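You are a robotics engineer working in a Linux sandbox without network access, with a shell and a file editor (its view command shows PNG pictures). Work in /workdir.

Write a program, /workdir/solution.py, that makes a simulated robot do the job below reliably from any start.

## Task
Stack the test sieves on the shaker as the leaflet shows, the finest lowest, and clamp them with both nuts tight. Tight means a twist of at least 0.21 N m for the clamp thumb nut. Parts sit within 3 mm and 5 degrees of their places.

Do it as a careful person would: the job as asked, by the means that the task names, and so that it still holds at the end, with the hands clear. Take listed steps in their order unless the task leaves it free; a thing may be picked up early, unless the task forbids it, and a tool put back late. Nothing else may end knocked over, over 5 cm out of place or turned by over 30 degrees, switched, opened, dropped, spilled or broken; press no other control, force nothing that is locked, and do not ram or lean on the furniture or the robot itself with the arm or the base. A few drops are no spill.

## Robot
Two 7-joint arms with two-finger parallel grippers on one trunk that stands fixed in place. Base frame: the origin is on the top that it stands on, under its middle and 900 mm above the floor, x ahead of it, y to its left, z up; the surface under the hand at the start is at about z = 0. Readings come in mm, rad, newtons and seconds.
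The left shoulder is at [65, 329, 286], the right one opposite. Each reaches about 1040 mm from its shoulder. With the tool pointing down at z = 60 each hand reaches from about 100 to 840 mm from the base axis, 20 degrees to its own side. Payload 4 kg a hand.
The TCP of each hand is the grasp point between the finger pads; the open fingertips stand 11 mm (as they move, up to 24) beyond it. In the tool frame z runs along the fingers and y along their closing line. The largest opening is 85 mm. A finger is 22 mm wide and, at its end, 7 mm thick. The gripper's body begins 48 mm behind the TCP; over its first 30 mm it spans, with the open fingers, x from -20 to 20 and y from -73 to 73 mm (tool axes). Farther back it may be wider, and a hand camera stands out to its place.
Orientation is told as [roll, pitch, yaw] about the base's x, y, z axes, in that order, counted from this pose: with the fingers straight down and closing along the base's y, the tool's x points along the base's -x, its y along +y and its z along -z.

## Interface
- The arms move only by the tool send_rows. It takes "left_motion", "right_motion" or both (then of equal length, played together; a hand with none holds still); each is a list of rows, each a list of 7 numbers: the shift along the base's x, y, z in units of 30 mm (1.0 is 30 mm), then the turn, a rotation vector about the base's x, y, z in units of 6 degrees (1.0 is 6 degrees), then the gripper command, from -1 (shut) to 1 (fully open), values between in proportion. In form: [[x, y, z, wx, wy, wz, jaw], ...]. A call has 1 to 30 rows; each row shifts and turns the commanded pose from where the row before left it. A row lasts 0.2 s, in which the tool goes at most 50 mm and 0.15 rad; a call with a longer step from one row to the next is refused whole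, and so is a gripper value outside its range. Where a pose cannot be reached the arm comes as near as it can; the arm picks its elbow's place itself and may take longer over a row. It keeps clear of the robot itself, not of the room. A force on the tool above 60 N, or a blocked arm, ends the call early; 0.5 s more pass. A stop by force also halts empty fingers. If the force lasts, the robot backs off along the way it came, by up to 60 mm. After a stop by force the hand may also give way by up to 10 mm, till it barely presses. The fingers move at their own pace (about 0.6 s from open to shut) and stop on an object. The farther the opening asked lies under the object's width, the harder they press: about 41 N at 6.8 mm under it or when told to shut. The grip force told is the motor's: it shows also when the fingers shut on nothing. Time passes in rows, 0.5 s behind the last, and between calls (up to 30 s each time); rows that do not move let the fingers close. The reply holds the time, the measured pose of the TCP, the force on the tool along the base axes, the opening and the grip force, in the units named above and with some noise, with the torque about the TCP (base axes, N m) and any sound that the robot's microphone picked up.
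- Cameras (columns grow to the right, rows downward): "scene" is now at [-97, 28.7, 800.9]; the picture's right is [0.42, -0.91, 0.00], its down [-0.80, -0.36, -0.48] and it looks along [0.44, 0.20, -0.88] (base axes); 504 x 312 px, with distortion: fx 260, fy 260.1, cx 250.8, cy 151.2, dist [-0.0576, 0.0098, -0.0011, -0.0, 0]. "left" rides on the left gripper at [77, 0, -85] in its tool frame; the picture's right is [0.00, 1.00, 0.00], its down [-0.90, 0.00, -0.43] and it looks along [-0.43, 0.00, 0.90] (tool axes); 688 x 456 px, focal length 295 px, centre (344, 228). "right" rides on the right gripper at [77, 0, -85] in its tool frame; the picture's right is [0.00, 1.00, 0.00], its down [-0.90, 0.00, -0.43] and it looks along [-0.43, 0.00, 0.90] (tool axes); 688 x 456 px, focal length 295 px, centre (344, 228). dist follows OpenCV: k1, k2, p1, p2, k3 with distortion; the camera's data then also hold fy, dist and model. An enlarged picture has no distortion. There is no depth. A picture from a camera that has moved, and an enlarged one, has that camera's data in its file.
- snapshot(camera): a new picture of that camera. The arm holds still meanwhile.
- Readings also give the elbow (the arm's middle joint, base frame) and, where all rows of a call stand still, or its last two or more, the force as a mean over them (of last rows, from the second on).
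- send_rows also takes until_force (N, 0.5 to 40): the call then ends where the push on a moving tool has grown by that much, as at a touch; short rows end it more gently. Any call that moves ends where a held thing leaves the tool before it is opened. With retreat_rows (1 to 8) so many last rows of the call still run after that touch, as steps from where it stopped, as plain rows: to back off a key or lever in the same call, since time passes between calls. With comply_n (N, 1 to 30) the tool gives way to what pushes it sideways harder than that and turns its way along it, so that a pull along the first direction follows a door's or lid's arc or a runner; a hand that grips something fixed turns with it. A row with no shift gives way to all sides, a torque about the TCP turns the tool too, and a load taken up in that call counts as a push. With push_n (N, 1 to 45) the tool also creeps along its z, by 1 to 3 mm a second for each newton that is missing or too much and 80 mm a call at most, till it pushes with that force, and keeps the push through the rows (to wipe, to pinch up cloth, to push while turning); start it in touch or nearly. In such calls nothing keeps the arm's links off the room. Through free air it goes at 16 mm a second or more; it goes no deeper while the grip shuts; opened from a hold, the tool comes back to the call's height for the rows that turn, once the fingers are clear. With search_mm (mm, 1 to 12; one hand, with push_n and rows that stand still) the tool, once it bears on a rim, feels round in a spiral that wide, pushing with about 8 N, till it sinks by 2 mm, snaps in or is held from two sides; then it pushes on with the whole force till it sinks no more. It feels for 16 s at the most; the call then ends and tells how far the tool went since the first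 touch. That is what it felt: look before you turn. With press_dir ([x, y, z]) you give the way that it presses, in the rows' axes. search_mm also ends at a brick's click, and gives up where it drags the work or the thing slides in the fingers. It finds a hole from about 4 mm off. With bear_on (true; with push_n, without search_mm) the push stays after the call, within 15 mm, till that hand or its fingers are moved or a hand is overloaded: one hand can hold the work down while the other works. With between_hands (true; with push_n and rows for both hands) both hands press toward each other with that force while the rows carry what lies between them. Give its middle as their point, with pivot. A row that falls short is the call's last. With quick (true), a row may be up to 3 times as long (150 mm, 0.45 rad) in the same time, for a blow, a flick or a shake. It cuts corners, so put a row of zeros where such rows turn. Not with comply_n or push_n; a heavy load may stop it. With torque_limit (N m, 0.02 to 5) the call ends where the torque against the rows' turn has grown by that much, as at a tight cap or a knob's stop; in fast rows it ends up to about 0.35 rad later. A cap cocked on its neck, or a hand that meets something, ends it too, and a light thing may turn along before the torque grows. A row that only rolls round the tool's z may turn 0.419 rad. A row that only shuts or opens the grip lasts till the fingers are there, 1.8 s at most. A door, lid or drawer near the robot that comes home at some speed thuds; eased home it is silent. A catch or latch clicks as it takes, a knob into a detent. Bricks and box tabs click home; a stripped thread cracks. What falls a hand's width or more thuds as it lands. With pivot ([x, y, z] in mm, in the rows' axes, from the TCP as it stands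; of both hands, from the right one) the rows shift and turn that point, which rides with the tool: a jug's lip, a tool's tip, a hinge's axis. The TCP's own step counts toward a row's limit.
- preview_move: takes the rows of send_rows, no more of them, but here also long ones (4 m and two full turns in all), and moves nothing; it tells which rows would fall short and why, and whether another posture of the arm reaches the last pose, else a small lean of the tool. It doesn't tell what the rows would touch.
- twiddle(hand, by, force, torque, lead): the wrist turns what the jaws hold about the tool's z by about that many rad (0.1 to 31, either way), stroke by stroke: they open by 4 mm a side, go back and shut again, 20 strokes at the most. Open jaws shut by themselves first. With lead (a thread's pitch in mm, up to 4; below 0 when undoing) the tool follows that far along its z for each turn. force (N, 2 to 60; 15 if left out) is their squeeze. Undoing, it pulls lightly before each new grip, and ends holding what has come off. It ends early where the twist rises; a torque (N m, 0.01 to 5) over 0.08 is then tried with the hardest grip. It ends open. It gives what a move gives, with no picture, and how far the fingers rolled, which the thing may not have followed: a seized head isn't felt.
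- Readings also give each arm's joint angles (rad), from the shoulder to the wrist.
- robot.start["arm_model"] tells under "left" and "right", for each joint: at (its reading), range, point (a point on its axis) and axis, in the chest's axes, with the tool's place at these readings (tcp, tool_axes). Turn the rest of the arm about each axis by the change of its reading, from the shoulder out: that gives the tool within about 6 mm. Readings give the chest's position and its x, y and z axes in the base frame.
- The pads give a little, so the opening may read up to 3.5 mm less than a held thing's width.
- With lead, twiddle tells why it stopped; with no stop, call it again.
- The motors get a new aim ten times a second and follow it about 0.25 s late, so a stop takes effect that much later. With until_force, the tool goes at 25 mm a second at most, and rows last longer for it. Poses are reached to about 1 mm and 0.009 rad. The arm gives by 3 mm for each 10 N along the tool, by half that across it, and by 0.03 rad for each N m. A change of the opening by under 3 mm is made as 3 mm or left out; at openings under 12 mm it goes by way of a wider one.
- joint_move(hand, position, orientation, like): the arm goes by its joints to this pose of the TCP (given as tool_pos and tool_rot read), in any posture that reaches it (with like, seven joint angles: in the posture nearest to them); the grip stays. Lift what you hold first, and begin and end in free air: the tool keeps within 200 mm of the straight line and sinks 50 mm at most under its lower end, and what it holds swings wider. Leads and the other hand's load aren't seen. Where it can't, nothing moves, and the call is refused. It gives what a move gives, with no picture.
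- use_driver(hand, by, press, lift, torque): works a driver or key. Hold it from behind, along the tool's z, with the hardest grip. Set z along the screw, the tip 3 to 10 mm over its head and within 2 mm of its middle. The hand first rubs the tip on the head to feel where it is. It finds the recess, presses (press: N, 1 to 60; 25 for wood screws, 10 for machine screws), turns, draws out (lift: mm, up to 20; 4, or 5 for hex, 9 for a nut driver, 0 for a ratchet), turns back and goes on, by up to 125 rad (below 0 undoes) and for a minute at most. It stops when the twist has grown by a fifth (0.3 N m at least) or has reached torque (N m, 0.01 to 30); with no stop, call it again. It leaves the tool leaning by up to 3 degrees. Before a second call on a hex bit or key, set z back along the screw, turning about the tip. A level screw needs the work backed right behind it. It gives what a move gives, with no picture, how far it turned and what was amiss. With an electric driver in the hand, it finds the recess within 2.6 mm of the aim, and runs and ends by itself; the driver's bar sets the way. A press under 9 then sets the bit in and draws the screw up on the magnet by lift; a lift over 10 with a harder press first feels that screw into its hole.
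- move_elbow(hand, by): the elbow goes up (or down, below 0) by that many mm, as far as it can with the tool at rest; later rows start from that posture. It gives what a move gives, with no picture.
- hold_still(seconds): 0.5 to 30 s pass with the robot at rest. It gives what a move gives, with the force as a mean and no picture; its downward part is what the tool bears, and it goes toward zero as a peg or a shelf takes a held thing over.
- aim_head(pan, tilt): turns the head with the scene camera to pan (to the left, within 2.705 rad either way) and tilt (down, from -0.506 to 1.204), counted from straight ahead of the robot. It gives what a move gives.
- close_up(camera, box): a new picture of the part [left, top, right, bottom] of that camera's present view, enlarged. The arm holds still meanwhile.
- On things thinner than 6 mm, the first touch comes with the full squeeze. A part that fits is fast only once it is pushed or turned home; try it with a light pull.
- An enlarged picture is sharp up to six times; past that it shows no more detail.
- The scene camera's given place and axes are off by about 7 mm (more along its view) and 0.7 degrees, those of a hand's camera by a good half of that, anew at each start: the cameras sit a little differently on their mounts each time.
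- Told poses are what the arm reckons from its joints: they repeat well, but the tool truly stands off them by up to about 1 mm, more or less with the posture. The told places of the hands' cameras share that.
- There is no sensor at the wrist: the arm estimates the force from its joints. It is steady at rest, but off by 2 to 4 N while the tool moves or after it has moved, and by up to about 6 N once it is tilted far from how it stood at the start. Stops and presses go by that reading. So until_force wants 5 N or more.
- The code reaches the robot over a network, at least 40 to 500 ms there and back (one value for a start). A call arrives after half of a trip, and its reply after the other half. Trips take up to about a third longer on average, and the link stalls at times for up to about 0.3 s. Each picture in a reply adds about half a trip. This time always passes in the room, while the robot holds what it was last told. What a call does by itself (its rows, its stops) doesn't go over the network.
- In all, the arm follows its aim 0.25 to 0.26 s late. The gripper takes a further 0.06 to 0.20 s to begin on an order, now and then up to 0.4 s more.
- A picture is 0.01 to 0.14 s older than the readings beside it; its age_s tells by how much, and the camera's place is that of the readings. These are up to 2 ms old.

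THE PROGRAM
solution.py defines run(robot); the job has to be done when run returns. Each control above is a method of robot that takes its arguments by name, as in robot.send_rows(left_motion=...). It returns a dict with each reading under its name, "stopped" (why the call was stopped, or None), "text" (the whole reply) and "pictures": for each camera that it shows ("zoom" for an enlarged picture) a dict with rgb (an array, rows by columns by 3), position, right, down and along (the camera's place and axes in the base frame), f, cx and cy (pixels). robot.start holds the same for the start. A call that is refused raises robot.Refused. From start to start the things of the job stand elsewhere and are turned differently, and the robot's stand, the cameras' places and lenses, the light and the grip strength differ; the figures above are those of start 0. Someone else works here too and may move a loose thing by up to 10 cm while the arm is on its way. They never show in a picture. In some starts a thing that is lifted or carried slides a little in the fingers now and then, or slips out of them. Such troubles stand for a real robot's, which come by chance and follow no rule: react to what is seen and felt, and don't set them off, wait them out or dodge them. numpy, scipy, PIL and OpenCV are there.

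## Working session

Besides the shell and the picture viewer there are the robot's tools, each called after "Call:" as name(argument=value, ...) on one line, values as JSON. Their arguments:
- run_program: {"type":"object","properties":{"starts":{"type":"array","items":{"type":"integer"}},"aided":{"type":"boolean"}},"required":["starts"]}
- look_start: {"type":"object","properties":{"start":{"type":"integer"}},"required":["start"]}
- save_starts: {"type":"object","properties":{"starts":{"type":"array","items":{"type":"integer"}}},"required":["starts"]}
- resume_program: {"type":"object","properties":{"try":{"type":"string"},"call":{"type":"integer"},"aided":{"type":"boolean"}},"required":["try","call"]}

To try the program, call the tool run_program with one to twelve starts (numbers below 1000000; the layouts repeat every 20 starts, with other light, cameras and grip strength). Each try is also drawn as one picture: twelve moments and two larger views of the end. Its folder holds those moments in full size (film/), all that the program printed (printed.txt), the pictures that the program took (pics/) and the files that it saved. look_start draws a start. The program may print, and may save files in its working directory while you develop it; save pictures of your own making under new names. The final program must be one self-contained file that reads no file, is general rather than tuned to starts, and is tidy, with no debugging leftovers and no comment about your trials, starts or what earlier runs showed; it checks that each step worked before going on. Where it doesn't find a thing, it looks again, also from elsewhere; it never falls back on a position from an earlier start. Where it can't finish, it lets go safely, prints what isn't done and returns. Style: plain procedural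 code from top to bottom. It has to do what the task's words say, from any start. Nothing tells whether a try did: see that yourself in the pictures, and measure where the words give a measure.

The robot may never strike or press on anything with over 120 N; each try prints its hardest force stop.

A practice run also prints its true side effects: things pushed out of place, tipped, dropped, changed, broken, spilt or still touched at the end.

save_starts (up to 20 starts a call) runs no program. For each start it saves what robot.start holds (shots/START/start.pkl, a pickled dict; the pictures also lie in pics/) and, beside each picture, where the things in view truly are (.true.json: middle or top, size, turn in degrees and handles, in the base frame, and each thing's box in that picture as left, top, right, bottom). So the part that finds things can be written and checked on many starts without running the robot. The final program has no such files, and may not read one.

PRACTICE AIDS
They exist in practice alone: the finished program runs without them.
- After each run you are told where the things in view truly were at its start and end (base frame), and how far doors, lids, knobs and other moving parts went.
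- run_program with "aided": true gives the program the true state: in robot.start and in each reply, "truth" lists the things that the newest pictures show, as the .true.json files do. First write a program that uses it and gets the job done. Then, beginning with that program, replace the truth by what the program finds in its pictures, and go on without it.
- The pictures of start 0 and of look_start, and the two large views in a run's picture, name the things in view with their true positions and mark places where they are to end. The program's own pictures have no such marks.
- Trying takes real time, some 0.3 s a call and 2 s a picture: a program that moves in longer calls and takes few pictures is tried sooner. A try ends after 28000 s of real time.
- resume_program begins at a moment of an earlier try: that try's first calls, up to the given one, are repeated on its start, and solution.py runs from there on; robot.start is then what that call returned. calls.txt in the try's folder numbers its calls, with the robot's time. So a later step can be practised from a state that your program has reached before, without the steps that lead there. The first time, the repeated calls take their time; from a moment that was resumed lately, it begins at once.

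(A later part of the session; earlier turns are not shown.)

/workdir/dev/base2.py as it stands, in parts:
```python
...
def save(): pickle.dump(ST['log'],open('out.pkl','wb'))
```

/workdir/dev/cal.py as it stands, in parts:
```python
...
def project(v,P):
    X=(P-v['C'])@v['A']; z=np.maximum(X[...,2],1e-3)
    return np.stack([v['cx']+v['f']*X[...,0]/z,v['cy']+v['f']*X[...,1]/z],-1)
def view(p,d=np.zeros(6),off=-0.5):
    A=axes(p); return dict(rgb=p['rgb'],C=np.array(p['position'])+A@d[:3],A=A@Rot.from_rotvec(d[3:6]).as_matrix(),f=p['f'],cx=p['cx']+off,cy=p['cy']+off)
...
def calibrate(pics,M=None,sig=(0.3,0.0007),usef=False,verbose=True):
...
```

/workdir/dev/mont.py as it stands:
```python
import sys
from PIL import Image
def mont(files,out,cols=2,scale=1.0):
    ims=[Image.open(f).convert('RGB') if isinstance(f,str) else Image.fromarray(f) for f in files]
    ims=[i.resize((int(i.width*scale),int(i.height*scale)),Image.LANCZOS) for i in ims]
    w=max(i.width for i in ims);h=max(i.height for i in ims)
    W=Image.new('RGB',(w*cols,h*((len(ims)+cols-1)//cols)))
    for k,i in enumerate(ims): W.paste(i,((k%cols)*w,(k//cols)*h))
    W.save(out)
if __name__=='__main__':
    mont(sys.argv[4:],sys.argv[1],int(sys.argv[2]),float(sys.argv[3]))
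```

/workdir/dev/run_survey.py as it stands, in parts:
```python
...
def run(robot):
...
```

Call:
run_program(starts=[20,21,23,24,25,26,27,31,32,35,38,39], aided=true)

```text
start 20: the program ran to its end; ended at 89 s after 44 calls; force stops 0; side effects: none; picture: runs/010_start20/film.png
truly, at the start (base frame, mm): sieve shaker middle [394.0, 78.0, 123.0], turned -131.0 degrees; catch pan middle [435.0, -227.0, 25.0], turned 67.0 degrees; test sieve middle [415.0, 230.0, 25.0], turned -90.0 degrees; test sieve middle [262.0, -96.0, 25.0], turned 136.0 degrees; test sieve middle [307.0, 364.0, 25.0], turned -157.0 degrees; test sieve middle [394.0, -94.0, 25.0], turned 12.0 degrees; test sieve middle [323.0, 230.0, 25.0], turned -10.0 degrees; test sieve middle [313.0, -196.0, 25.0], turned -81.0 degrees; sieve lid middle [402.0, 353.0, 24.0], turned -119.0 degrees; clamp bar middle [250.0, 80.0, 25.0], turned -90.0 degrees; clamp thumb nut middle [171.0, 338.0, 8.0], turned 24.0 degrees; clamp thumb nut middle [193.0, -209.0, 10.0], turned 27.0 degrees; print key middle [593.0, -60.0, 79.0], slid to -0.0 (shut 0.0, open 3.0); label printer cover middle [661.0, -20.0, 91.0], turned to -0.0 degrees (shut 0.0, open 95.0); sieve stack leaflet middle [606.0, 281.0, 133.0], turned -90.0 degrees; label printer middle [610.0, -20.0, 51.0], turned -90.0 degrees
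truly, at the end (base frame, mm): sieve shaker middle [394.0, 78.0, 123.0], turned -131.0 degrees; catch pan middle [435.0, -227.0, 25.0], turned 67.0 degrees; test sieve middle [415.0, 230.0, 25.0], turned -90.0 degrees; test sieve middle [262.0, -96.0, 25.0], turned 136.0 degrees; test sieve middle [307.0, 364.0, 25.0], turned -157.0 degrees; test sieve middle [394.0, -94.0, 25.0], turned 12.0 degrees; test sieve middle [323.0, 230.0, 25.0], turned -10.0 degrees; test sieve middle [313.0, -196.0, 25.0], turned -81.0 degrees; sieve lid middle [402.0, 353.0, 24.0], turned -119.0 degrees; clamp bar middle [250.0, 80.0, 25.0], turned -90.0 degrees; clamp thumb nut middle [171.0, 338.0, 8.0], turned 24.0 degrees; clamp thumb nut middle [193.0, -209.0, 10.0], turned 27.0 degrees; sieve board middle [335.0, 80.0, 10.0], turned -90.0 degrees; sieve stack leaflet middle [606.0, 281.0, 133.0], turned -90.0 degrees; roasted bean jar middle [410.0, 450.0, 50.0], turned -90.0 degrees; print key middle [593.0, -60.0, 79.0], slid to -0.0 (shut 0.0, open 3.0)
truly, parts that move: print key slides from 0 (shut) to 3 (open) mm: -0 at the start, -0 to -0 on the way, -0 at the end; label printer cover turns from 0 (shut) to 95 (open) degrees: -0 at the start, -0 to -0 on the way, -0 at the end; sealer jaw turns from -24 (shut) to 0 (open) degrees: -24 at the start, -24 to -24 on the way, -24 at the end; sealer timer dial turns from 0 (shut) to 100 (open) degrees: 0 at the start, 0 to 0 on the way, 0 at the end

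start 21: the program ran to its end; ended at 90 s after 44 calls; force stops 0; side effects: none; picture: runs/010_start21/film.png
truly, at the start (base frame, mm): sieve shaker middle [350.0, -20.0, 123.0], turned -90.0 degrees; catch pan middle [300.0, -186.0, 25.0], turned 75.0 degrees; test sieve middle [420.0, 154.0, 25.0], turned 82.0 degrees; test sieve middle [384.0, -193.0, 25.0], turned -95.0 degrees; test sieve middle [194.0, 182.0, 22.0], turned 15.0 degrees; test sieve middle [207.0, -263.0, 25.0], turned 145.0 degrees; test sieve middle [323.0, 130.0, 25.0], turned -10.0 degrees; test sieve middle [214.0, -174.0, 25.0], turned 2.0 degrees; sieve lid middle [461.0, -39.0, 24.0], turned -107.0 degrees; clamp bar middle [250.0, -20.0, 25.0], turned -90.0 degrees; clamp thumb nut middle [243.0, 115.0, 20.0], turned -90.0 degrees; clamp thumb nut middle [181.0, -378.0, 8.0], turned 72.0 degrees; sieve stack leaflet middle [625.0, 178.0, 133.0], turned -89.0 degrees; roasted bean jar middle [410.0, 350.0, 50.0], turned -90.0 degrees; print key middle [593.0, -160.0, 79.0], slid to -0.0 (shut 0.0, open 3.0); sieve board middle [335.0, -20.0, 10.0], turned -90.0 degrees
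truly, at the end (base frame, mm): sieve shaker middle [350.0, -20.0, 123.0], turned -90.0 degrees; catch pan middle [300.0, -186.0, 25.0], turned 75.0 degrees; test sieve middle [420.0, 154.0, 25.0], turned 82.0 degrees; test sieve middle [384.0, -193.0, 25.0], turned -95.0 degrees; test sieve middle [194.0, 182.0, 22.0], turned 15.0 degrees; test sieve middle [207.0, -263.0, 25.0], turned 145.0 degrees; test sieve middle [323.0, 130.0, 25.0], turned -10.0 degrees; test sieve middle [214.0, -174.0, 25.0], turned 2.0 degrees; sieve lid middle [461.0, -39.0, 24.0], turned -107.0 degrees; clamp bar middle [250.0, -20.0, 25.0], turned -90.0 degrees; clamp thumb nut middle [243.0, 115.0, 20.0], turned -90.0 degrees; clamp thumb nut middle [181.0, -378.0, 8.0], turned 72.0 degrees; roasted bean jar middle [410.0, 350.0, 50.0], turned -90.0 degrees; sieve board middle [335.0, -20.0, 10.0], turned -90.0 degrees; sieve stack leaflet middle [625.0, 178.0, 133.0], turned -89.0 degrees; cup of grounds middle [370.0, 480.0, 33.0], turned -90.0 degrees
truly, parts that move: print key slides from 0 (shut) to 3 (open) mm: -0 at the start, -0 to -0 on the way, -0 at the end; label printer cover turns from 0 (shut) to 95 (open) degrees: -0 at the start, -0 to -0 on the way, -0 at the end; sealer jaw turns from -24 (shut) to 0 (open) degrees: -24 at the start, -24 to -24 on the way, -24 at the end; grinder crank turns from 0 (shut) to 360 (open) degrees: -0 at the start, -0 to -0 on the way, -0 at the end

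start 23: the program ran to its end; ended at 102 s after 44 calls; force stops 0; side effects: none; picture: runs/010_start23/film.png
truly, at the start (base frame, mm): sieve shaker middle [350.0, -20.0, 123.0], turned -90.0 degrees; catch pan middle [330.0, -187.0, 25.0], turned -176.0 degrees; test sieve middle [353.0, 233.0, 25.0], turned -68.0 degrees; test sieve middle [423.0, -168.0, 25.0], turned -35.0 degrees; test sieve middle [249.0, 133.0, 25.0], turned -173.0 degrees; test sieve middle [230.0, -157.0, 25.0], turned -44.0 degrees; test sieve middle [463.0, 39.0, 25.0], turned -22.0 degrees; test sieve middle [307.0, -310.0, 25.0], turned 108.0 degrees; sieve lid middle [446.0, 218.0, 24.0], turned 59.0 degrees; clamp bar middle [250.0, -20.0, 25.0], turned -90.0 degrees; clamp thumb nut middle [221.0, 304.0, 10.0], turned -115.0 degrees; clamp thumb nut middle [213.0, -357.0, 8.0], turned -177.0 degrees; print key middle [593.0, -160.0, 79.0], slid to -0.0 (shut 0.0, open 3.0); sieve board middle [335.0, -20.0, 10.0], turned -90.0 degrees; sieve stack leaflet middle [618.0, 174.0, 133.0], turned -88.0 degrees; sealer jaw middle [640.0, -451.0, 160.0], turned to -24.0 degrees (shut -24.0, open 0.0)
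truly, at the end (base frame, mm): sieve shaker middle [350.0, -20.0, 123.0], turned -90.0 degrees; catch pan middle [330.0, -187.0, 25.0], turned -176.0 degrees; test sieve middle [353.0, 233.0, 25.0], turned -68.0 degrees; test sieve middle [423.0, -168.0, 25.0], turned -35.0 degrees; test sieve middle [249.0, 133.0, 25.0], turned -173.0 degrees; test sieve middle [230.0, -157.0, 25.0], turned -44.0 degrees; test sieve middle [463.0, 39.0, 25.0], turned -22.0 degrees; test sieve middle [307.0, -310.0, 25.0], turned 108.0 degrees; sieve lid middle [446.0, 218.0, 24.0], turned 59.0 degrees; clamp bar middle [250.0, -20.0, 25.0], turned -90.0 degrees; clamp thumb nut middle [221.0, 304.0, 10.0], turned -115.0 degrees; clamp thumb nut middle [213.0, -357.0, 8.0], turned -177.0 degrees; roasted bean jar middle [410.0, 350.0, 50.0], turned -90.0 degrees; sieve stack leaflet middle [618.0, 174.0, 133.0], turned -88.0 degrees; sieve board middle [335.0, -20.0, 10.0], turned -90.0 degrees; cup of grounds middle [370.0, 480.0, 33.0], turned -90.0 degrees
truly, parts that move: print key slides from 0 (shut) to 3 (open) mm: -0 at the start, -0 to -0 on the way, -0 at the end; sealer jaw turns from -24 (shut) to 0 (open) degrees: -24 at the start, -24 to -24 on the way, -24 at the end; label printer cover turns from 0 (shut) to 95 (open) degrees: -0 at the start, -0 to -0 on the way, -0 at the end; grinder crank turns from 0 (shut) to 360 (open) degrees: -0 at the start, -0 to -0 on the way, -0 at the end

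start 24: the program ran to its end; ended at 90 s after 44 calls; force stops 0; side effects: none; picture: runs/010_start24/film.png
truly, at the start (base frame, mm): sieve shaker middle [350.0, 30.0, 123.0], turned -90.0 degrees; catch pan middle [427.0, -278.0, 25.0], turned 108.0 degrees; test sieve middle [436.0, 156.0, 25.0], turned 96.0 degrees; test sieve middle [196.0, -174.0, 22.0], turned -139.0 degrees; test sieve middle [307.0, 287.0, 25.0], turned -12.0 degrees; test sieve middle [419.0, -134.0, 25.0], turned 141.0 degrees; test sieve middle [349.0, 166.0, 25.0], turned 105.0 degrees; test sieve middle [318.0, -241.0, 25.0], turned -124.0 degrees; sieve lid middle [420.0, 311.0, 24.0], turned -104.0 degrees; clamp bar middle [250.0, 30.0, 25.0], turned -90.0 degrees; clamp thumb nut middle [169.0, 289.0, 8.0], turned 77.0 degrees; clamp thumb nut middle [209.0, -268.0, 20.0], turned -161.0 degrees; sieve stack leaflet middle [635.0, 239.0, 133.0], turned -88.0 degrees; print key middle [593.0, -110.0, 79.0], slid to -0.0 (shut 0.0, open 3.0); sealer jaw middle [640.0, -401.0, 160.0], turned to -24.0 degrees (shut -24.0, open 0.0); label printer cover middle [661.0, -70.0, 91.0], turned to -0.0 degrees (shut 0.0, open 95.0)
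truly, at the end (base frame, mm): sieve shaker middle [350.0, 30.0, 123.0], turned -90.0 degrees; catch pan middle [427.0, -278.0, 25.0], turned 108.0 degrees; test sieve middle [436.0, 156.0, 25.0], turned 96.0 degrees; test sieve middle [196.0, -174.0, 22.0], turned -139.0 degrees; test sieve middle [307.0, 287.0, 25.0], turned -12.0 degrees; test sieve middle [419.0, -134.0, 25.0], turned 141.0 degrees; test sieve middle [349.0, 166.0, 25.0], turned 105.0 degrees; test sieve middle [318.0, -241.0, 25.0], turned -124.0 degrees; sieve lid middle [420.0, 311.0, 24.0], turned -104.0 degrees; clamp bar middle [250.0, 30.0, 25.0], turned -90.0 degrees; clamp thumb nut middle [169.0, 289.0, 8.0], turned 77.0 degrees; clamp thumb nut middle [209.0, -268.0, 20.0], turned -161.0 degrees; sieve board middle [335.0, 30.0, 10.0], turned -90.0 degrees; roasted bean jar middle [410.0, 400.0, 50.0], turned -90.0 degrees; sieve stack leaflet middle [635.0, 239.0, 133.0], turned -88.0 degrees
truly, parts that move: print key slides from 0 (shut) to 3 (open) mm: -0 at the start, -0 to -0 on the way, -0 at the end; sealer jaw turns from -24 (shut) to 0 (open) degrees: -24 at the start, -24 to -24 on the way, -24 at the end; label printer cover turns from 0 (shut) to 95 (open) degrees: -0 at the start, -0 to -0 on the way, -0 at the end; grinder crank turns from 0 (shut) to 360 (open) degrees: -0 at the start, -0 to -0 on the way, -0 at the end

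start 25: the program ran to its end; ended at 101 s after 44 calls; force stops 0; side effects: none; picture: runs/010_start25/film.png
truly, at the start (base frame, mm): sieve shaker middle [314.0, 44.0, 123.0], turned 73.0 degrees; catch pan middle [387.0, -152.0, 25.0], turned -115.0 degrees; test sieve middle [365.0, 180.0, 25.0], turned -90.0 degrees; test sieve middle [271.0, -162.0, 25.0], turned 134.0 degrees; test sieve middle [174.0, 307.0, 25.0], turned 127.0 degrees; test sieve middle [146.0, -168.0, 22.0], turned 119.0 degrees; test sieve middle [258.0, 188.0, 25.0], turned 62.0 degrees; test sieve middle [266.0, -266.0, 25.0], turned -167.0 degrees; sieve lid middle [359.0, 255.0, 24.0], turned 171.0 degrees; clamp bar middle [200.0, 30.0, 25.0], turned -90.0 degrees; clamp thumb nut middle [127.0, 210.0, 8.0], turned 5.0 degrees; clamp thumb nut middle [156.0, -317.0, 8.0], turned 108.0 degrees; sieve stack leaflet middle [549.0, 261.0, 133.0], turned -93.0 degrees; print key middle [543.0, -110.0, 79.0], slid to -0.0 (shut 0.0, open 3.0); label printer cover middle [611.0, -70.0, 91.0], turned to -0.0 degrees (shut 0.0, open 95.0); sieve board middle [285.0, 30.0, 10.0], turned -90.0 degrees
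truly, at the end (base frame, mm): sieve shaker middle [314.0, 44.0, 123.0], turned 73.0 degrees; catch pan middle [387.0, -152.0, 25.0], turned -115.0 degrees; test sieve middle [365.0, 180.0, 25.0], turned -90.0 degrees; test sieve middle [271.0, -162.0, 25.0], turned 134.0 degrees; test sieve middle [174.0, 307.0, 25.0], turned 127.0 degrees; test sieve middle [146.0, -168.0, 22.0], turned 119.0 degrees; test sieve middle [258.0, 188.0, 25.0], turned 62.0 degrees; test sieve middle [266.0, -266.0, 25.0], turned -167.0 degrees; sieve lid middle [359.0, 255.0, 24.0], turned 171.0 degrees; clamp bar middle [200.0, 30.0, 25.0], turned -90.0 degrees; clamp thumb nut middle [127.0, 210.0, 8.0], turned 5.0 degrees; clamp thumb nut middle [156.0, -317.0, 8.0], turned 108.0 degrees; sieve stack leaflet middle [549.0, 261.0, 133.0], turned -93.0 degrees; sieve board middle [285.0, 30.0, 10.0], turned -90.0 degrees; roasted bean jar middle [360.0, 400.0, 50.0], turned -90.0 degrees; print key middle [543.0, -110.0, 79.0], slid to -0.0 (shut 0.0, open 3.0)
truly, parts that move: print key slides from 0 (shut) to 3 (open) mm: -0 at the start, -0 to -0 on the way, -0 at the end; label printer cover turns from 0 (shut) to 95 (open) degrees: -0 at the start, -0 to -0 on the way, -0 at the end; sealer jaw turns from -24 (shut) to 0 (open) degrees: -24 at the start, -24 to -24 on the way, -24 at the end

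start 26: the program ran to its end; ended at 107 s after 44 calls; force stops 0; side effects: none; picture: runs/010_start26/film.png
truly, at the start (base frame, mm): sieve shaker middle [300.0, -20.0, 123.0], turned -90.0 degrees; catch pan middle [360.0, -316.0, 25.0], turned -99.0 degrees; test sieve middle [397.0, 147.0, 25.0], turned 49.0 degrees; test sieve middle [298.0, -174.0, 25.0], turned -70.0 degrees; test sieve middle [139.0, 181.0, 20.0], turned 82.0 degrees; test sieve middle [400.0, -45.0, 25.0], turned 81.0 degrees; test sieve middle [273.0, 130.0, 25.0], turned -10.0 degrees; test sieve middle [270.0, -320.0, 25.0], turned -28.0 degrees; sieve lid middle [301.0, 253.0, 24.0], turned 53.0 degrees; clamp bar middle [200.0, -20.0, 25.0], turned -90.0 degrees; clamp thumb nut middle [220.0, 285.0, 20.0], turned -56.0 degrees; clamp thumb nut middle [146.0, -289.0, 13.0], turned 138.0 degrees; sealer jaw middle [590.0, -451.0, 160.0], turned to -24.0 degrees (shut -24.0, open 0.0); print key middle [543.0, -160.0, 79.0], slid to -0.0 (shut 0.0, open 3.0); sieve stack leaflet middle [555.0, 192.0, 133.0], turned -90.0 degrees; label printer cover middle [611.0, -120.0, 91.0], turned to -0.0 degrees (shut 0.0, open 95.0)
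truly, at the end (base frame, mm): sieve shaker middle [300.0, -20.0, 123.0], turned -90.0 degrees; catch pan middle [360.0, -316.0, 25.0], turned -99.0 degrees; test sieve middle [397.0, 147.0, 25.0], turned 49.0 degrees; test sieve middle [298.0, -174.0, 25.0], turned -70.0 degrees; test sieve middle [139.0, 181.0, 20.0], turned 82.0 degrees; test sieve middle [400.0, -45.0, 25.0], turned 81.0 degrees; test sieve middle [273.0, 130.0, 25.0], turned -10.0 degrees; test sieve middle [270.0, -320.0, 25.0], turned -28.0 degrees; sieve lid middle [301.0, 253.0, 24.0], turned 53.0 degrees; clamp bar middle [200.0, -20.0, 25.0], turned -90.0 degrees; clamp thumb nut middle [220.0, 285.0, 20.0], turned -56.0 degrees; clamp thumb nut middle [146.0, -289.0, 13.0], turned 138.0 degrees; sieve stack leaflet middle [555.0, 192.0, 133.0], turned -90.0 degrees; roasted bean jar middle [360.0, 350.0, 50.0], turned -90.0 degrees; sieve board middle [285.0, -20.0, 10.0], turned -90.0 degrees; cup of grounds middle [320.0, 480.0, 33.0], turned -90.0 degrees
truly, parts that move: sealer jaw turns from -24 (shut) to 0 (open) degrees: -24 at the start, -24 to -24 on the way, -24 at the end; print key slides from 0 (shut) to 3 (open) mm: -0 at the start, -0 to -0 on the way, -0 at the end; label printer cover turns from 0 (shut) to 95 (open) degrees: -0 at the start, -0 to -0 on the way, -0 at the end; grinder crank turns from 0 (shut) to 360 (open) degrees: -0 at the start, -0 to -0 on the way, -0 at the end

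start 27: the program ran to its end; ended at 97 s after 44 calls; force stops 0; side effects: none; picture: runs/010_start27/film.png
truly, at the start (base frame, mm): sieve shaker middle [350.0, 30.0, 123.0], turned -90.0 degrees; catch pan middle [234.0, -211.0, 25.0], turned 82.0 degrees; test sieve middle [461.0, 255.0, 25.0], turned -167.0 degrees; test sieve middle [263.0, -122.0, 25.0], turned 58.0 degrees; test sieve middle [147.0, 216.0, 13.0], turned 129.0 degrees; test sieve middle [367.0, -129.0, 25.0], turned -16.0 degrees; test sieve middle [323.0, 180.0, 25.0], turned -10.0 degrees; test sieve middle [366.0, -271.0, 25.0], turned -71.0 degrees; sieve lid middle [457.0, 100.0, 24.0], turned 155.0 degrees; clamp bar middle [250.0, 30.0, 25.0], turned -90.0 degrees; clamp thumb nut middle [286.0, 312.0, 20.0], turned -55.0 degrees; clamp thumb nut middle [219.0, -291.0, 10.0], turned -114.0 degrees; roasted bean jar middle [410.0, 400.0, 50.0], turned -90.0 degrees; print key middle [593.0, -110.0, 79.0], slid to -0.0 (shut 0.0, open 3.0); sieve stack leaflet middle [624.0, 253.0, 133.0], turned -89.0 degrees; sieve board middle [335.0, 30.0, 10.0], turned -90.0 degrees
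truly, at the end (base frame, mm): sieve shaker middle [350.0, 30.0, 123.0], turned -90.0 degrees; catch pan middle [234.0, -211.0, 25.0], turned 82.0 degrees; test sieve middle [461.0, 255.0, 25.0], turned -167.0 degrees; test sieve middle [263.0, -122.0, 25.0], turned 58.0 degrees; test sieve middle [147.0, 216.0, 13.0], turned 129.0 degrees; test sieve middle [367.0, -129.0, 25.0], turned -16.0 degrees; test sieve middle [323.0, 180.0, 25.0], turned -10.0 degrees; test sieve middle [366.0, -271.0, 25.0], turned -71.0 degrees; sieve lid middle [457.0, 100.0, 24.0], turned 155.0 degrees; clamp bar middle [250.0, 30.0, 25.0], turned -90.0 degrees; clamp thumb nut middle [286.0, 312.0, 20.0], turned -55.0 degrees; clamp thumb nut middle [219.0, -291.0, 10.0], turned -114.0 degrees; sieve board middle [335.0, 30.0, 10.0], turned -90.0 degrees; roasted bean jar middle [410.0, 400.0, 50.0], turned -90.0 degrees; sieve stack leaflet middle [624.0, 253.0, 133.0], turned -89.0 degrees
truly, parts that move: print key slides from 0 (shut) to 3 (open) mm: -0 at the start, -0 to -0 on the way, -0 at the end; label printer cover turns from 0 (shut) to 95 (open) degrees: -0 at the start, -0 to -0 on the way, -0 at the end; sealer jaw turns from -24 (shut) to 0 (open) degrees: -24 at the start, -24 to -24 on the way, -24 at the end

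start 31: the program ran to its end; ended at 93 s after 44 calls; force stops 0; side effects: none; picture: runs/010_start31/film.png
truly, at the start (base frame, mm): sieve shaker middle [343.0, -20.0, 123.0], turned -88.0 degrees; catch pan middle [370.0, -296.0, 25.0], turned 47.0 degrees; test sieve middle [422.0, 117.0, 25.0], turned -147.0 degrees; test sieve middle [229.0, -179.0, 25.0], turned 38.0 degrees; test sieve middle [215.0, 215.0, 25.0], turned -135.0 degrees; test sieve middle [458.0, -70.0, 25.0], turned 5.0 degrees; test sieve middle [448.0, 14.0, 25.0], turned 44.0 degrees; test sieve middle [275.0, -300.0, 25.0], turned 102.0 degrees; sieve lid middle [333.0, 209.0, 24.0], turned -80.0 degrees; clamp bar middle [243.0, -23.0, 25.0], turned -88.0 degrees; clamp thumb nut middle [242.0, 109.0, 20.0], turned -121.0 degrees; clamp thumb nut middle [193.0, -295.0, 15.0], turned -90.0 degrees; sealer jaw middle [640.0, -451.0, 160.0], turned to -24.0 degrees (shut -24.0, open 0.0); print key middle [593.0, -160.0, 79.0], slid to -0.0 (shut 0.0, open 3.0); label printer cover middle [661.0, -120.0, 91.0], turned to -0.0 degrees (shut 0.0, open 95.0); label printer middle [610.0, -120.0, 51.0], turned -90.0 degrees
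truly, at the end (base frame, mm): sieve shaker middle [343.0, -20.0, 123.0], turned -88.0 degrees; catch pan middle [370.0, -296.0, 25.0], turned 47.0 degrees; test sieve middle [422.0, 117.0, 25.0], turned -147.0 degrees; test sieve middle [229.0, -179.0, 25.0], turned 38.0 degrees; test sieve middle [215.0, 215.0, 25.0], turned -135.0 degrees; test sieve middle [458.0, -70.0, 25.0], turned 5.0 degrees; test sieve middle [448.0, 14.0, 25.0], turned 44.0 degrees; test sieve middle [275.0, -300.0, 25.0], turned 102.0 degrees; sieve lid middle [333.0, 209.0, 24.0], turned -80.0 degrees; clamp bar middle [243.0, -23.0, 25.0], turned -88.0 degrees; clamp thumb nut middle [242.0, 109.0, 20.0], turned -121.0 degrees; clamp thumb nut middle [193.0, -295.0, 15.0], turned -90.0 degrees; roasted bean jar middle [410.0, 350.0, 50.0], turned -90.0 degrees; sieve board middle [328.0, -21.0, 10.0], turned -88.0 degrees; sieve stack leaflet middle [638.0, 221.0, 133.0], turned -93.0 degrees; cup of grounds middle [370.0, 480.0, 33.0], turned -90.0 degrees
truly, parts that move: sealer jaw turns from -24 (shut) to 0 (open) degrees: -24 at the start, -24 to -24 on the way, -24 at the end; print key slides from 0 (shut) to 3 (open) mm: -0 at the start, -0 to -0 on the way, -0 at the end; label printer cover turns from 0 (shut) to 95 (open) degrees: -0 at the start, -0 to -0 on the way, -0 at the end; grinder crank turns from 0 (shut) to 360 (open) degrees: -0 at the start, -0 to -0 on the way, -0 at the end

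start 32: the program ran to its end; ended at 107 s after 44 calls; force stops 0; side effects: none; picture: runs/010_start32/film.png
truly, at the start (base frame, mm): sieve shaker middle [415.0, 21.0, 123.0], turned 107.0 degrees; catch pan middle [470.0, -277.0, 25.0], turned -149.0 degrees; test sieve middle [425.0, 179.0, 25.0], turned -89.0 degrees; test sieve middle [337.0, -215.0, 25.0], turned -131.0 degrees; test sieve middle [177.0, 224.0, 13.0], turned -102.0 degrees; test sieve middle [432.0, -121.0, 25.0], turned -29.0 degrees; test sieve middle [316.0, 246.0, 25.0], turned -142.0 degrees; test sieve middle [214.0, -173.0, 22.0], turned -81.0 degrees; sieve lid middle [451.0, 261.0, 24.0], turned -115.0 degrees; clamp bar middle [263.0, 25.0, 25.0], turned -89.0 degrees; clamp thumb nut middle [255.0, 374.0, 8.0], turned -16.0 degrees; clamp thumb nut middle [136.0, -233.0, 8.0], turned 140.0 degrees; sieve stack leaflet middle [612.0, 260.0, 133.0], turned -90.0 degrees; print key middle [593.0, -110.0, 79.0], slid to -0.0 (shut 0.0, open 3.0); roasted bean jar middle [410.0, 400.0, 50.0], turned -90.0 degrees; label printer cover middle [661.0, -70.0, 91.0], turned to -0.0 degrees (shut 0.0, open 95.0)
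truly, at the end (base frame, mm): sieve shaker middle [415.0, 21.0, 123.0], turned 107.0 degrees; catch pan middle [470.0, -277.0, 25.0], turned -149.0 degrees; test sieve middle [425.0, 179.0, 25.0], turned -89.0 degrees; test sieve middle [337.0, -215.0, 25.0], turned -131.0 degrees; test sieve middle [177.0, 224.0, 13.0], turned -102.0 degrees; test sieve middle [432.0, -121.0, 25.0], turned -29.0 degrees; test sieve middle [316.0, 246.0, 25.0], turned -142.0 degrees; test sieve middle [214.0, -173.0, 22.0], turned -81.0 degrees; sieve lid middle [451.0, 261.0, 24.0], turned -115.0 degrees; clamp bar middle [263.0, 25.0, 25.0], turned -89.0 degrees; clamp thumb nut middle [255.0, 374.0, 8.0], turned -16.0 degrees; clamp thumb nut middle [136.0, -233.0, 8.0], turned 140.0 degrees; sieve board middle [348.0, 27.0, 10.0], turned -89.0 degrees; sieve stack leaflet middle [612.0, 260.0, 133.0], turned -90.0 degrees; roasted bean jar middle [410.0, 400.0, 50.0], turned -90.0 degrees
truly, parts that move: print key slides from 0 (shut) to 3 (open) mm: -0 at the start, -0 to -0 on the way, -0 at the end; label printer cover turns from 0 (shut) to 95 (open) degrees: -0 at the start, -0 to -0 on the way, -0 at the end; sealer jaw turns from -24 (shut) to 0 (open) degrees: -24 at the start, -24 to -24 on the way, -24 at the end

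start 35: the program ran to its end; ended at 90 s after 44 calls; force stops 0; side effects: none; picture: runs/010_start35/film.png
truly, at the start (base frame, mm): sieve shaker middle [300.0, 30.0, 123.0], turned -90.0 degrees; catch pan middle [169.0, -168.0, 25.0], turned 143.0 degrees; test sieve middle [388.0, 171.0, 25.0], turned -177.0 degrees; test sieve middle [377.0, -150.0, 25.0], turned 9.0 degrees; test sieve middle [193.0, 211.0, 25.0], turned 153.0 degrees; test sieve middle [403.0, -27.0, 25.0], turned 140.0 degrees; test sieve middle [302.0, 165.0, 25.0], turned 95.0 degrees; test sieve middle [253.0, -290.0, 22.0], turned -179.0 degrees; sieve lid middle [394.0, 274.0, 24.0], turned -26.0 degrees; clamp bar middle [200.0, 30.0, 25.0], turned -90.0 degrees; clamp thumb nut middle [190.0, 350.0, 13.0], turned -71.0 degrees; clamp thumb nut middle [169.0, -338.0, 8.0], turned 106.0 degrees; sieve stack leaflet middle [563.0, 252.0, 133.0], turned -87.0 degrees; print key middle [543.0, -110.0, 79.0], slid to -0.0 (shut 0.0, open 3.0); roasted bean jar middle [360.0, 400.0, 50.0], turned -90.0 degrees; label printer cover middle [611.0, -70.0, 91.0], turned to -0.0 degrees (shut 0.0, open 95.0)
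truly, at the end (base frame, mm): sieve shaker middle [300.0, 30.0, 123.0], turned -90.0 degrees; catch pan middle [169.0, -168.0, 25.0], turned 143.0 degrees; test sieve middle [388.0, 171.0, 25.0], turned -177.0 degrees; test sieve middle [377.0, -150.0, 25.0], turned 9.0 degrees; test sieve middle [193.0, 211.0, 25.0], turned 153.0 degrees; test sieve middle [403.0, -27.0, 25.0], turned 140.0 degrees; test sieve middle [302.0, 165.0, 25.0], turned 95.0 degrees; test sieve middle [253.0, -290.0, 22.0], turned -179.0 degrees; sieve lid middle [394.0, 274.0, 24.0], turned -26.0 degrees; clamp bar middle [200.0, 30.0, 25.0], turned -90.0 degrees; clamp thumb nut middle [190.0, 350.0, 13.0], turned -71.0 degrees; clamp thumb nut middle [169.0, -338.0, 8.0], turned 106.0 degrees; sieve stack leaflet middle [563.0, 252.0, 133.0], turned -87.0 degrees; sieve board middle [285.0, 30.0, 10.0], turned -90.0 degrees; roasted bean jar middle [360.0, 400.0, 50.0], turned -90.0 degrees; print key middle [543.0, -110.0, 79.0], slid to -0.0 (shut 0.0, open 3.0)
truly, parts that move: print key slides from 0 (shut) to 3 (open) mm: -0 at the start, -0 to -0 on the way, -0 at the end; label printer cover turns from 0 (shut) to 95 (open) degrees: -0 at the start, -0 to -0 on the way, -0 at the end; sealer jaw turns from -24 (shut) to 0 (open) degrees: -24 at the start, -24 to -24 on the way, -24 at the end

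start 38: the program ran to its end; ended at 89 s after 44 calls; force stops 0; side effects: none; picture: runs/010_start38/film.png
truly, at the start (base frame, mm): sieve shaker middle [354.0, 33.0, 123.0], turned -127.0 degrees; catch pan middle [400.0, -275.0, 25.0], turned 43.0 degrees; test sieve middle [365.0, 180.0, 25.0], turned -90.0 degrees; test sieve middle [273.0, -120.0, 25.0], turned -70.0 degrees; test sieve middle [122.0, 222.0, 13.0], turned -109.0 degrees; test sieve middle [388.0, -164.0, 25.0], turned -179.0 degrees; test sieve middle [285.0, 198.0, 25.0], turned 172.0 degrees; test sieve middle [278.0, -270.0, 25.0], turned -140.0 degrees; sieve lid middle [373.0, 305.0, 24.0], turned -17.0 degrees; clamp bar middle [200.0, 30.0, 25.0], turned -90.0 degrees; clamp thumb nut middle [158.0, 311.0, 20.0], turned -40.0 degrees; clamp thumb nut middle [138.0, -275.0, 15.0], turned 97.0 degrees; print key middle [543.0, -110.0, 79.0], slid to -0.0 (shut 0.0, open 3.0); label printer cover middle [611.0, -70.0, 91.0], turned to -0.0 degrees (shut 0.0, open 95.0); label printer middle [560.0, -70.0, 51.0], turned -90.0 degrees; sieve stack leaflet middle [582.0, 234.0, 133.0], turned -90.0 degrees
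truly, at the end (base frame, mm): sieve shaker middle [354.0, 33.0, 123.0], turned -127.0 degrees; catch pan middle [400.0, -275.0, 25.0], turned 43.0 degrees; test sieve middle [365.0, 180.0, 25.0], turned -90.0 degrees; test sieve middle [273.0, -120.0, 25.0], turned -70.0 degrees; test sieve middle [122.0, 222.0, 13.0], turned -109.0 degrees; test sieve middle [388.0, -164.0, 25.0], turned -179.0 degrees; test sieve middle [285.0, 198.0, 25.0], turned 172.0 degrees; test sieve middle [278.0, -270.0, 25.0], turned -140.0 degrees; sieve lid middle [373.0, 305.0, 24.0], turned -17.0 degrees; clamp bar middle [200.0, 30.0, 25.0], turned -90.0 degrees; clamp thumb nut middle [158.0, 311.0, 20.0], turned -40.0 degrees; clamp thumb nut middle [138.0, -275.0, 15.0], turned 97.0 degrees; sieve stack leaflet middle [582.0, 234.0, 133.0], turned -90.0 degrees; sieve board middle [285.0, 30.0, 10.0], turned -90.0 degrees; roasted bean jar middle [360.0, 400.0, 50.0], turned -90.0 degrees; print key middle [543.0, -110.0, 79.0], slid to -0.0 (shut 0.0, open 3.0)
truly, parts that move: print key slides from 0 (shut) to 3 (open) mm: -0 at the start, -0 to -0 on the way, -0 at the end; label printer cover turns from 0 (shut) to 95 (open) degrees: -0 at the start, -0 to -0 on the way, -0 at the end; sealer jaw turns from -24 (shut) to 0 (open) degrees: -24 at the start, -24 to -24 on the way, -24 at the end; grinder crank turns from 0 (shut) to 360 (open) degrees: -0 at the start, -0 to -0 on the way, -0 at the end

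start 39: the program ran to its end; ended at 103 s after 44 calls; force stops 0; side effects: none; picture: runs/010_start39/film.png
truly, at the start (base frame, mm): sieve shaker middle [316.0, 110.0, 123.0], turned -83.0 degrees; catch pan middle [475.0, -183.0, 22.0], turned 84.0 degrees; test sieve middle [392.0, 277.0, 25.0], turned 44.0 degrees; test sieve middle [206.0, -51.0, 25.0], turned -112.0 degrees; test sieve middle [246.0, 316.0, 25.0], turned 162.0 degrees; test sieve middle [299.0, -54.0, 25.0], turned -88.0 degrees; test sieve middle [424.0, 149.0, 25.0], turned 157.0 degrees; test sieve middle [310.0, -137.0, 25.0], turned 17.0 degrees; sieve lid middle [340.0, 384.0, 24.0], turned -69.0 degrees; clamp bar middle [217.0, 99.0, 25.0], turned -83.0 degrees; clamp thumb nut middle [251.0, 470.0, 8.0], turned 36.0 degrees; clamp thumb nut middle [193.0, -209.0, 8.0], turned -60.0 degrees; sieve stack leaflet middle [616.0, 365.0, 133.0], turned -98.0 degrees; print key middle [593.0, -10.0, 79.0], slid to -0.0 (shut 0.0, open 3.0); sieve board middle [301.0, 109.0, 10.0], turned -83.0 degrees; label printer cover middle [661.0, 30.0, 91.0], turned to -0.0 degrees (shut 0.0, open 95.0)
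truly, at the end (base frame, mm): sieve shaker middle [316.0, 110.0, 123.0], turned -83.0 degrees; catch pan middle [475.0, -183.0, 22.0], turned 84.0 degrees; test sieve middle [392.0, 277.0, 25.0], turned 44.0 degrees; test sieve middle [206.0, -51.0, 25.0], turned -112.0 degrees; test sieve middle [246.0, 316.0, 25.0], turned 162.0 degrees; test sieve middle [299.0, -54.0, 25.0], turned -88.0 degrees; test sieve middle [424.0, 149.0, 25.0], turned 157.0 degrees; test sieve middle [310.0, -137.0, 25.0], turned 17.0 degrees; sieve lid middle [340.0, 384.0, 24.0], turned -69.0 degrees; clamp bar middle [217.0, 99.0, 25.0], turned -83.0 degrees; clamp thumb nut middle [251.0, 470.0, 8.0], turned 36.0 degrees; clamp thumb nut middle [193.0, -209.0, 8.0], turned -60.0 degrees; sieve board middle [301.0, 109.0, 10.0], turned -83.0 degrees; print key middle [593.0, -10.0, 79.0], slid to -0.0 (shut 0.0, open 3.0); sieve stack leaflet middle [616.0, 365.0, 133.0], turned -98.0 degrees; label printer cover middle [661.0, 30.0, 91.0], turned to -0.0 degrees (shut 0.0, open 95.0)
truly, parts that move: print key slides from 0 (shut) to 3 (open) mm: -0 at the start, -0 to -0 on the way, -0 at the end; label printer cover turns from 0 (shut) to 95 (open) degrees: -0 at the start, -0 to -0 on the way, -0 at the end; sealer jaw turns from -24 (shut) to 0 (open) degrees: -24 at the start, -24 to -24 on the way, -24 at the end; sealer timer dial turns from 0 (shut) to 100 (open) degrees: 0 at the start, 0 to 0 on the way, 0 at the end
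```

```bash
cd /workdir; ls -la runs/010_start2*/out.pkl; ls runs/010_start26/pics | grep png | tr '\n' ' '; python3 dev/mont.py /tmp/m.png 3 0.9 $(ls runs/010_start26/pics/*_right.png | sed -n 2,7p)
```

```text
-rw-r--r-- 1 agent agent 13216431 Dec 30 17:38 runs/010_start20/out.pkl
-rw-r--r-- 1 agent agent 13216494 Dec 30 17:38 runs/010_start21/out.pkl
-rw-r--r-- 1 agent agent 13216500 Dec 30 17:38 runs/010_start23/out.pkl
-rw-r--r-- 1 agent agent 13216064 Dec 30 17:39 runs/010_start24/out.pkl
-rw-r--r-- 1 agent agent 13217315 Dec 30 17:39 runs/010_start25/out.pkl
-rw-r--r-- 1 agent agent 13217704 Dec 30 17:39 runs/010_start26/out.pkl
-rw-r--r-- 1 agent agent 13215968 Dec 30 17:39 runs/010_start27/out.pkl
000_left.png 000_right.png 000_scene.png 005_right.png 009_right.png 013_right.png 017_right.png 021_right.png 025_right.png 029_right.png 034_left.png 038_left.png 042_left.png 046_left.png 050_left.png 054_left.png 057_left.png 
```

View /tmp/m.png

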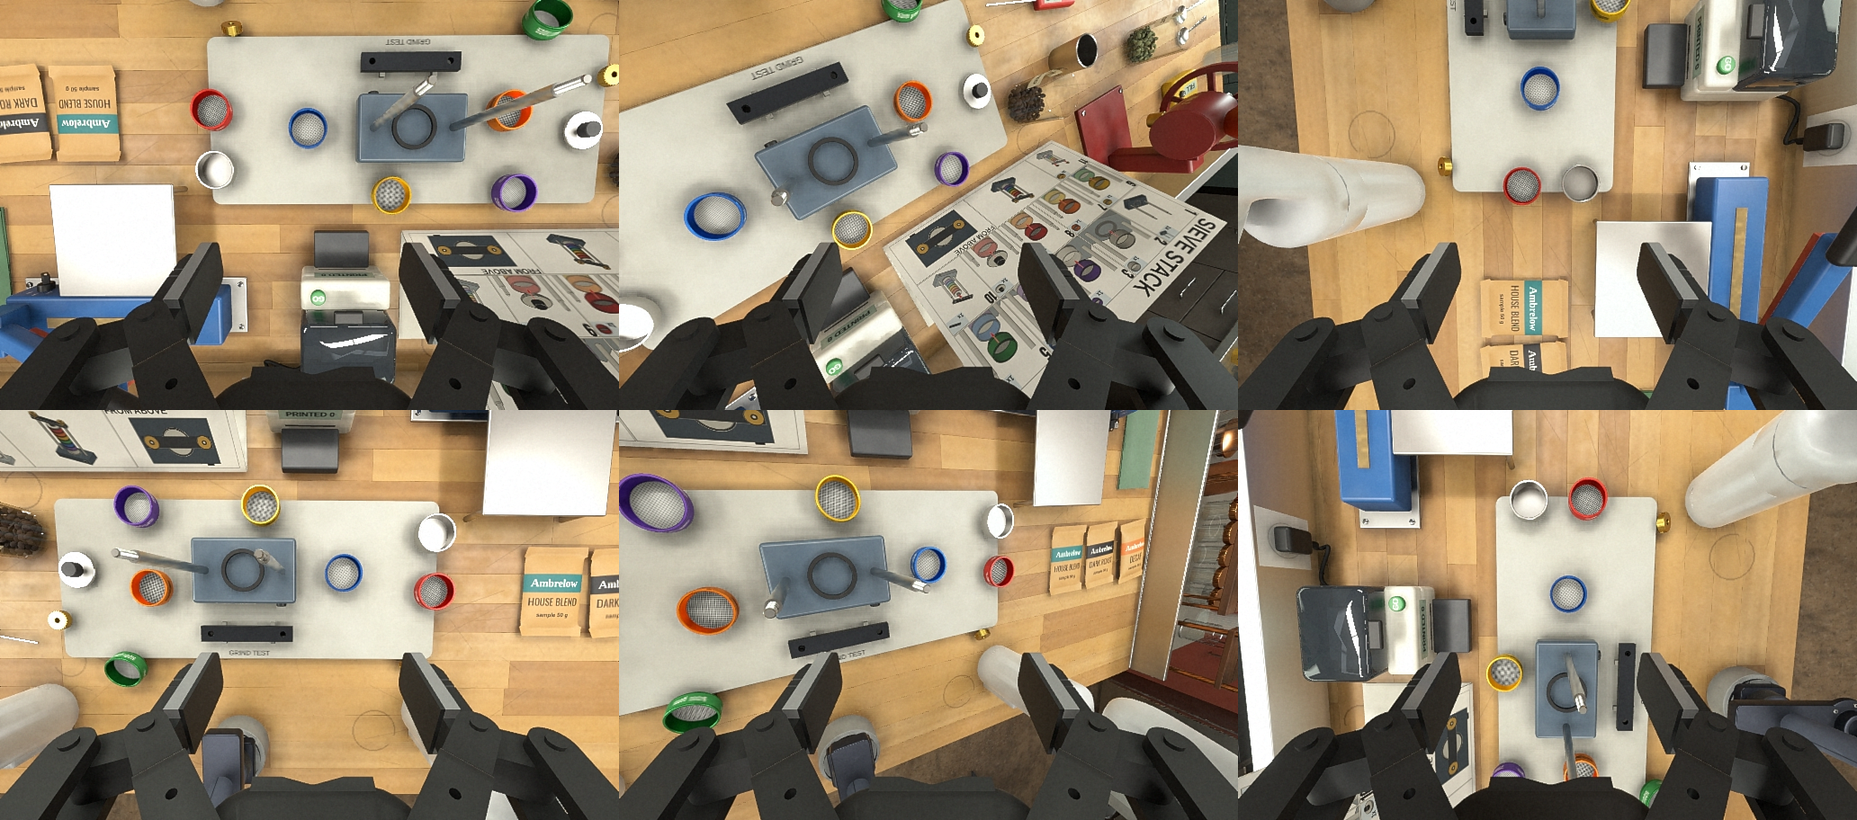

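```bash
cd /workdir
cat > dev/calall.py <<'E'
import sys,glob; sys.path.insert(0,'dev')
from cal import *
for r in sorted(glob.glob('runs/010_*')):
    L=pickle.load(open(r+'/out.pkl','rb')); print(r,len(L),end=' ')
    d,P=calibrate(L); pickle.dump(d,open(r+'/cal.pkl','wb')); np.save(r+'/pts.npy',P)
E
time python3 dev/calall.py | cut -c1-250
```

```text
runs/010_start20 14 n 3522 med 0.216 R [ 2.03 -1.26  0.82  7.17 -2.43  4.19 -0.  ] L [-0.18  2.15 -2.26 -2.22 -4.04 -1.75  0.  ] sd [0.24 0.24 0.5  0.5  0.49 0.66 0.01] view rms [0.37 0.44 0.44 0.51 0.41 0.25]
  table z mode -0.875
runs/010_start21 14 n 3447 med 0.212 R [-3.45  0.61  0.28 -1.28 -2.43 -1.95 -0.  ] L [ 2.86  0.46  1.43 -7.09 -1.42  2.54 -0.  ] sd [0.25 0.26 0.51 0.59 0.49 0.65 0.01] view rms [0.32 0.26 0.4  0.31 0.4  0.41]
  table z mode -1.375
runs/010_start23 14 n 3712 med 0.206 R [ 0.32  4.95 -7.62 -1.73 -2.03 -0.93 -0.  ] L [-1.33  3.71 -3.67  8.06  1.91  3.68  0.  ] sd [0.25 0.28 0.5  0.61 0.5  0.68 0.01] view rms [0.37 0.37 0.38 0.4  0.48 0.5 ]
  table z mode 1.625
runs/010_start24 14 n 4123 med 0.196 R [ 0.65 -0.29 -1.34  2.23  6.87 -1.52 -0.  ] L [-0.6  -2.51 -2.23 -3.23 -0.28  0.58 -0.  ] sd [0.21 0.24 0.49 0.51 0.44 0.67 0.01] view rms [0.39 0.17 0.49 0.37 0.46 0.31]
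  table z mode -1.125
runs/010_start25 14 n 3078 med 0.232 R [ 2.63  2.9   1.58 -1.68  5.22 -5.67 -0.  ] L [ 0.88  6.11  7.15 -0.64  0.16 -1.   -0.  ] sd [0.23 0.3  0.5  0.64 0.47 0.7  0.01] view rms [0.38 0.24 0.37 0.34 0.32 0.27]
  table z mode -0.375
runs/010_start26 14 n 3552 med 0.205 R [-0.95  3.37 -7.32  1.85  1.33 -1.36 -0.  ] L [-4.1  -1.36  5.52  9.63 -4.34  7.11 -0.  ] sd [0.21 0.24 0.49 0.51 0.44 0.66 0.01] view rms [0.3  0.2  0.41 0.2  0.42 0.38]
  table z mode -0.125
runs/010_start27 14 n 4463 med 0.207 R [-2.31  2.53 -1.46 -1.19 -1.21  4.24 -0.  ] L [-1.95  0.52  1.05  2.4  -2.18  0.39  0.  ] sd [0.21 0.27 0.48 0.56 0.44 0.66 0.01] view rms [0.33 0.23 0.46 0.27 0.47 0.33]
  table z mode 2.625
runs/010_start31 14 n 3967 med 0.231 R [ 0.6   0.56 -0.78  5.27 -1.21 -4.61 -0.  ] L [ 1.92  1.62  7.62  2.86  2.83 -8.4   0.  ] sd [0.22 0.25 0.49 0.54 0.44 0.67 0.01] view rms [0.48 0.81 0.56 1.02 0.64 0.69]
  table z mode 1.125
runs/010_start32 14 n 4086 med 0.209 R [ 2.64 -3.    3.96  4.72  1.33  0.65  0.  ] L [ 3.03 -0.16 -0.18  5.41 -0.68  0.68 -0.  ] sd [0.21 0.28 0.48 0.61 0.44 0.67 0.01] view rms [0.59 0.82 0.48 0.83 0.8  0.5 ]
  table z mode 0.875
runs/010_start35 14 n 3193 med 0.245 R [ 1.99 -0.08 -0.96 -1.32  5.33  1.87 -0.  ] L [-3.17 -0.46  0.78  4.22 -6.61  2.46 -0.  ] sd [0.23 0.29 0.49 0.61 0.47 0.7  0.01] view rms [0.42 0.34 0.54 0.37 0.47 0.44]
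  table z mode -0.625
runs/010_start38 14 n 3416 med 0.227 R [ 0.06 -0.25  3.58 -4.96  7.93  4.64  0.  ] L [ 0.38  2.77 -1.72  9.47  4.4  -6.24 -0.  ] sd [0.23 0.28 0.5  0.61 0.47 0.7  0.01] view rms [0.33 0.59 0.5  0.58 0.41 0.43]
  table z mode 0.625
runs/010_start39 14 n 4455 med 0.241 R [-0.47 -1.27  2.17 -7.11 -3.08  8.24  0.  ] L [-0.26  1.51 -2.02 -0.4  -4.39 -0.6  -0.  ] sd [0.22 0.27 0.49 0.59 0.47 0.66 0.01] view rms [0.49 0.44 0.52 0.57 0.64 0.54]
  table z mode -0.125
real	0m53.348s
user	1m15.366s
sys	0m2.428s
```

```bash
cd /workdir; cat > dev/crops.py <<'E'
import sys,glob; sys.path.insert(0,'dev')
from cal import *
def truth(run):
    import re
    L=pickle.load(open(run+'/out.pkl','rb')); lay=int(run.split('start')[1])%20
    import json
    T=json.load(open(f'shots/{lay}/pics/000_scene.true.json'))['things']
    best=max([p['truth'] for p in L],key=lambda t:sum(x['name'] in('sieve shaker','catch pan','test sieve','sieve lid','clamp bar','clamp thumb nut') for x in t))
    return L,best[:12]
if __name__=='__main__':
  rows=[]
  for r in sorted(glob.glob('runs/010_*')):
    L,T=truth(r); d=pickle.load(open(r+'/cal.pkl','rb')); V=[view(p,d[p['cam']]) for p in L]
    row=[]
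    for k,h in ((1,30),(8,30),(10,18),(11,18)):
        P=np.array(T[k]['centre']); c=[]
        for v in V:
            u=project(v,P)
            if 20<u[0]<668 and 20<u[1]<270:
                s=h*1.4*295/np.linalg.norm(P-v['C'])
                c.append(cv2.warpAffine(v['rgb'],np.array([[s/40,0,u[0]-s],[0,s/40,u[1]-s]]),(80,80),flags=cv2.WARP_INVERSE_MAP|cv2.INTER_CUBIC))
        n=5 if k<9 else 6
        c=(c+[np.zeros((80,80,3),np.uint8)]*6)[:n]; row+=c
    rows.append(np.hstack(row)); print(r,[(t['name'][:9],t['tilt']) for t in T if t['tilt']])
  cv2.imwrite('/tmp/m.png',np.vstack(rows)[...,::-1])
E
python3 dev/crops.py
```

```text
runs/010_start20 [('clamp thu', 27)]
runs/010_start21 [('test siev', 24)]
runs/010_start23 [('clamp thu', 24)]
runs/010_start24 [('test siev', 26)]
runs/010_start25 [('test siev', 26)]
runs/010_start26 [('test siev', 20), ('clamp thu', 46)]
runs/010_start27 [('clamp thu', 28)]
runs/010_start31 [('clamp thu', 90)]
runs/010_start32 [('test siev', 26)]
runs/010_start35 [('test siev', 24), ('clamp thu', 44)]
runs/010_start38 [('clamp thu', 90)]
runs/010_start39 [('catch pan', 27)]
```

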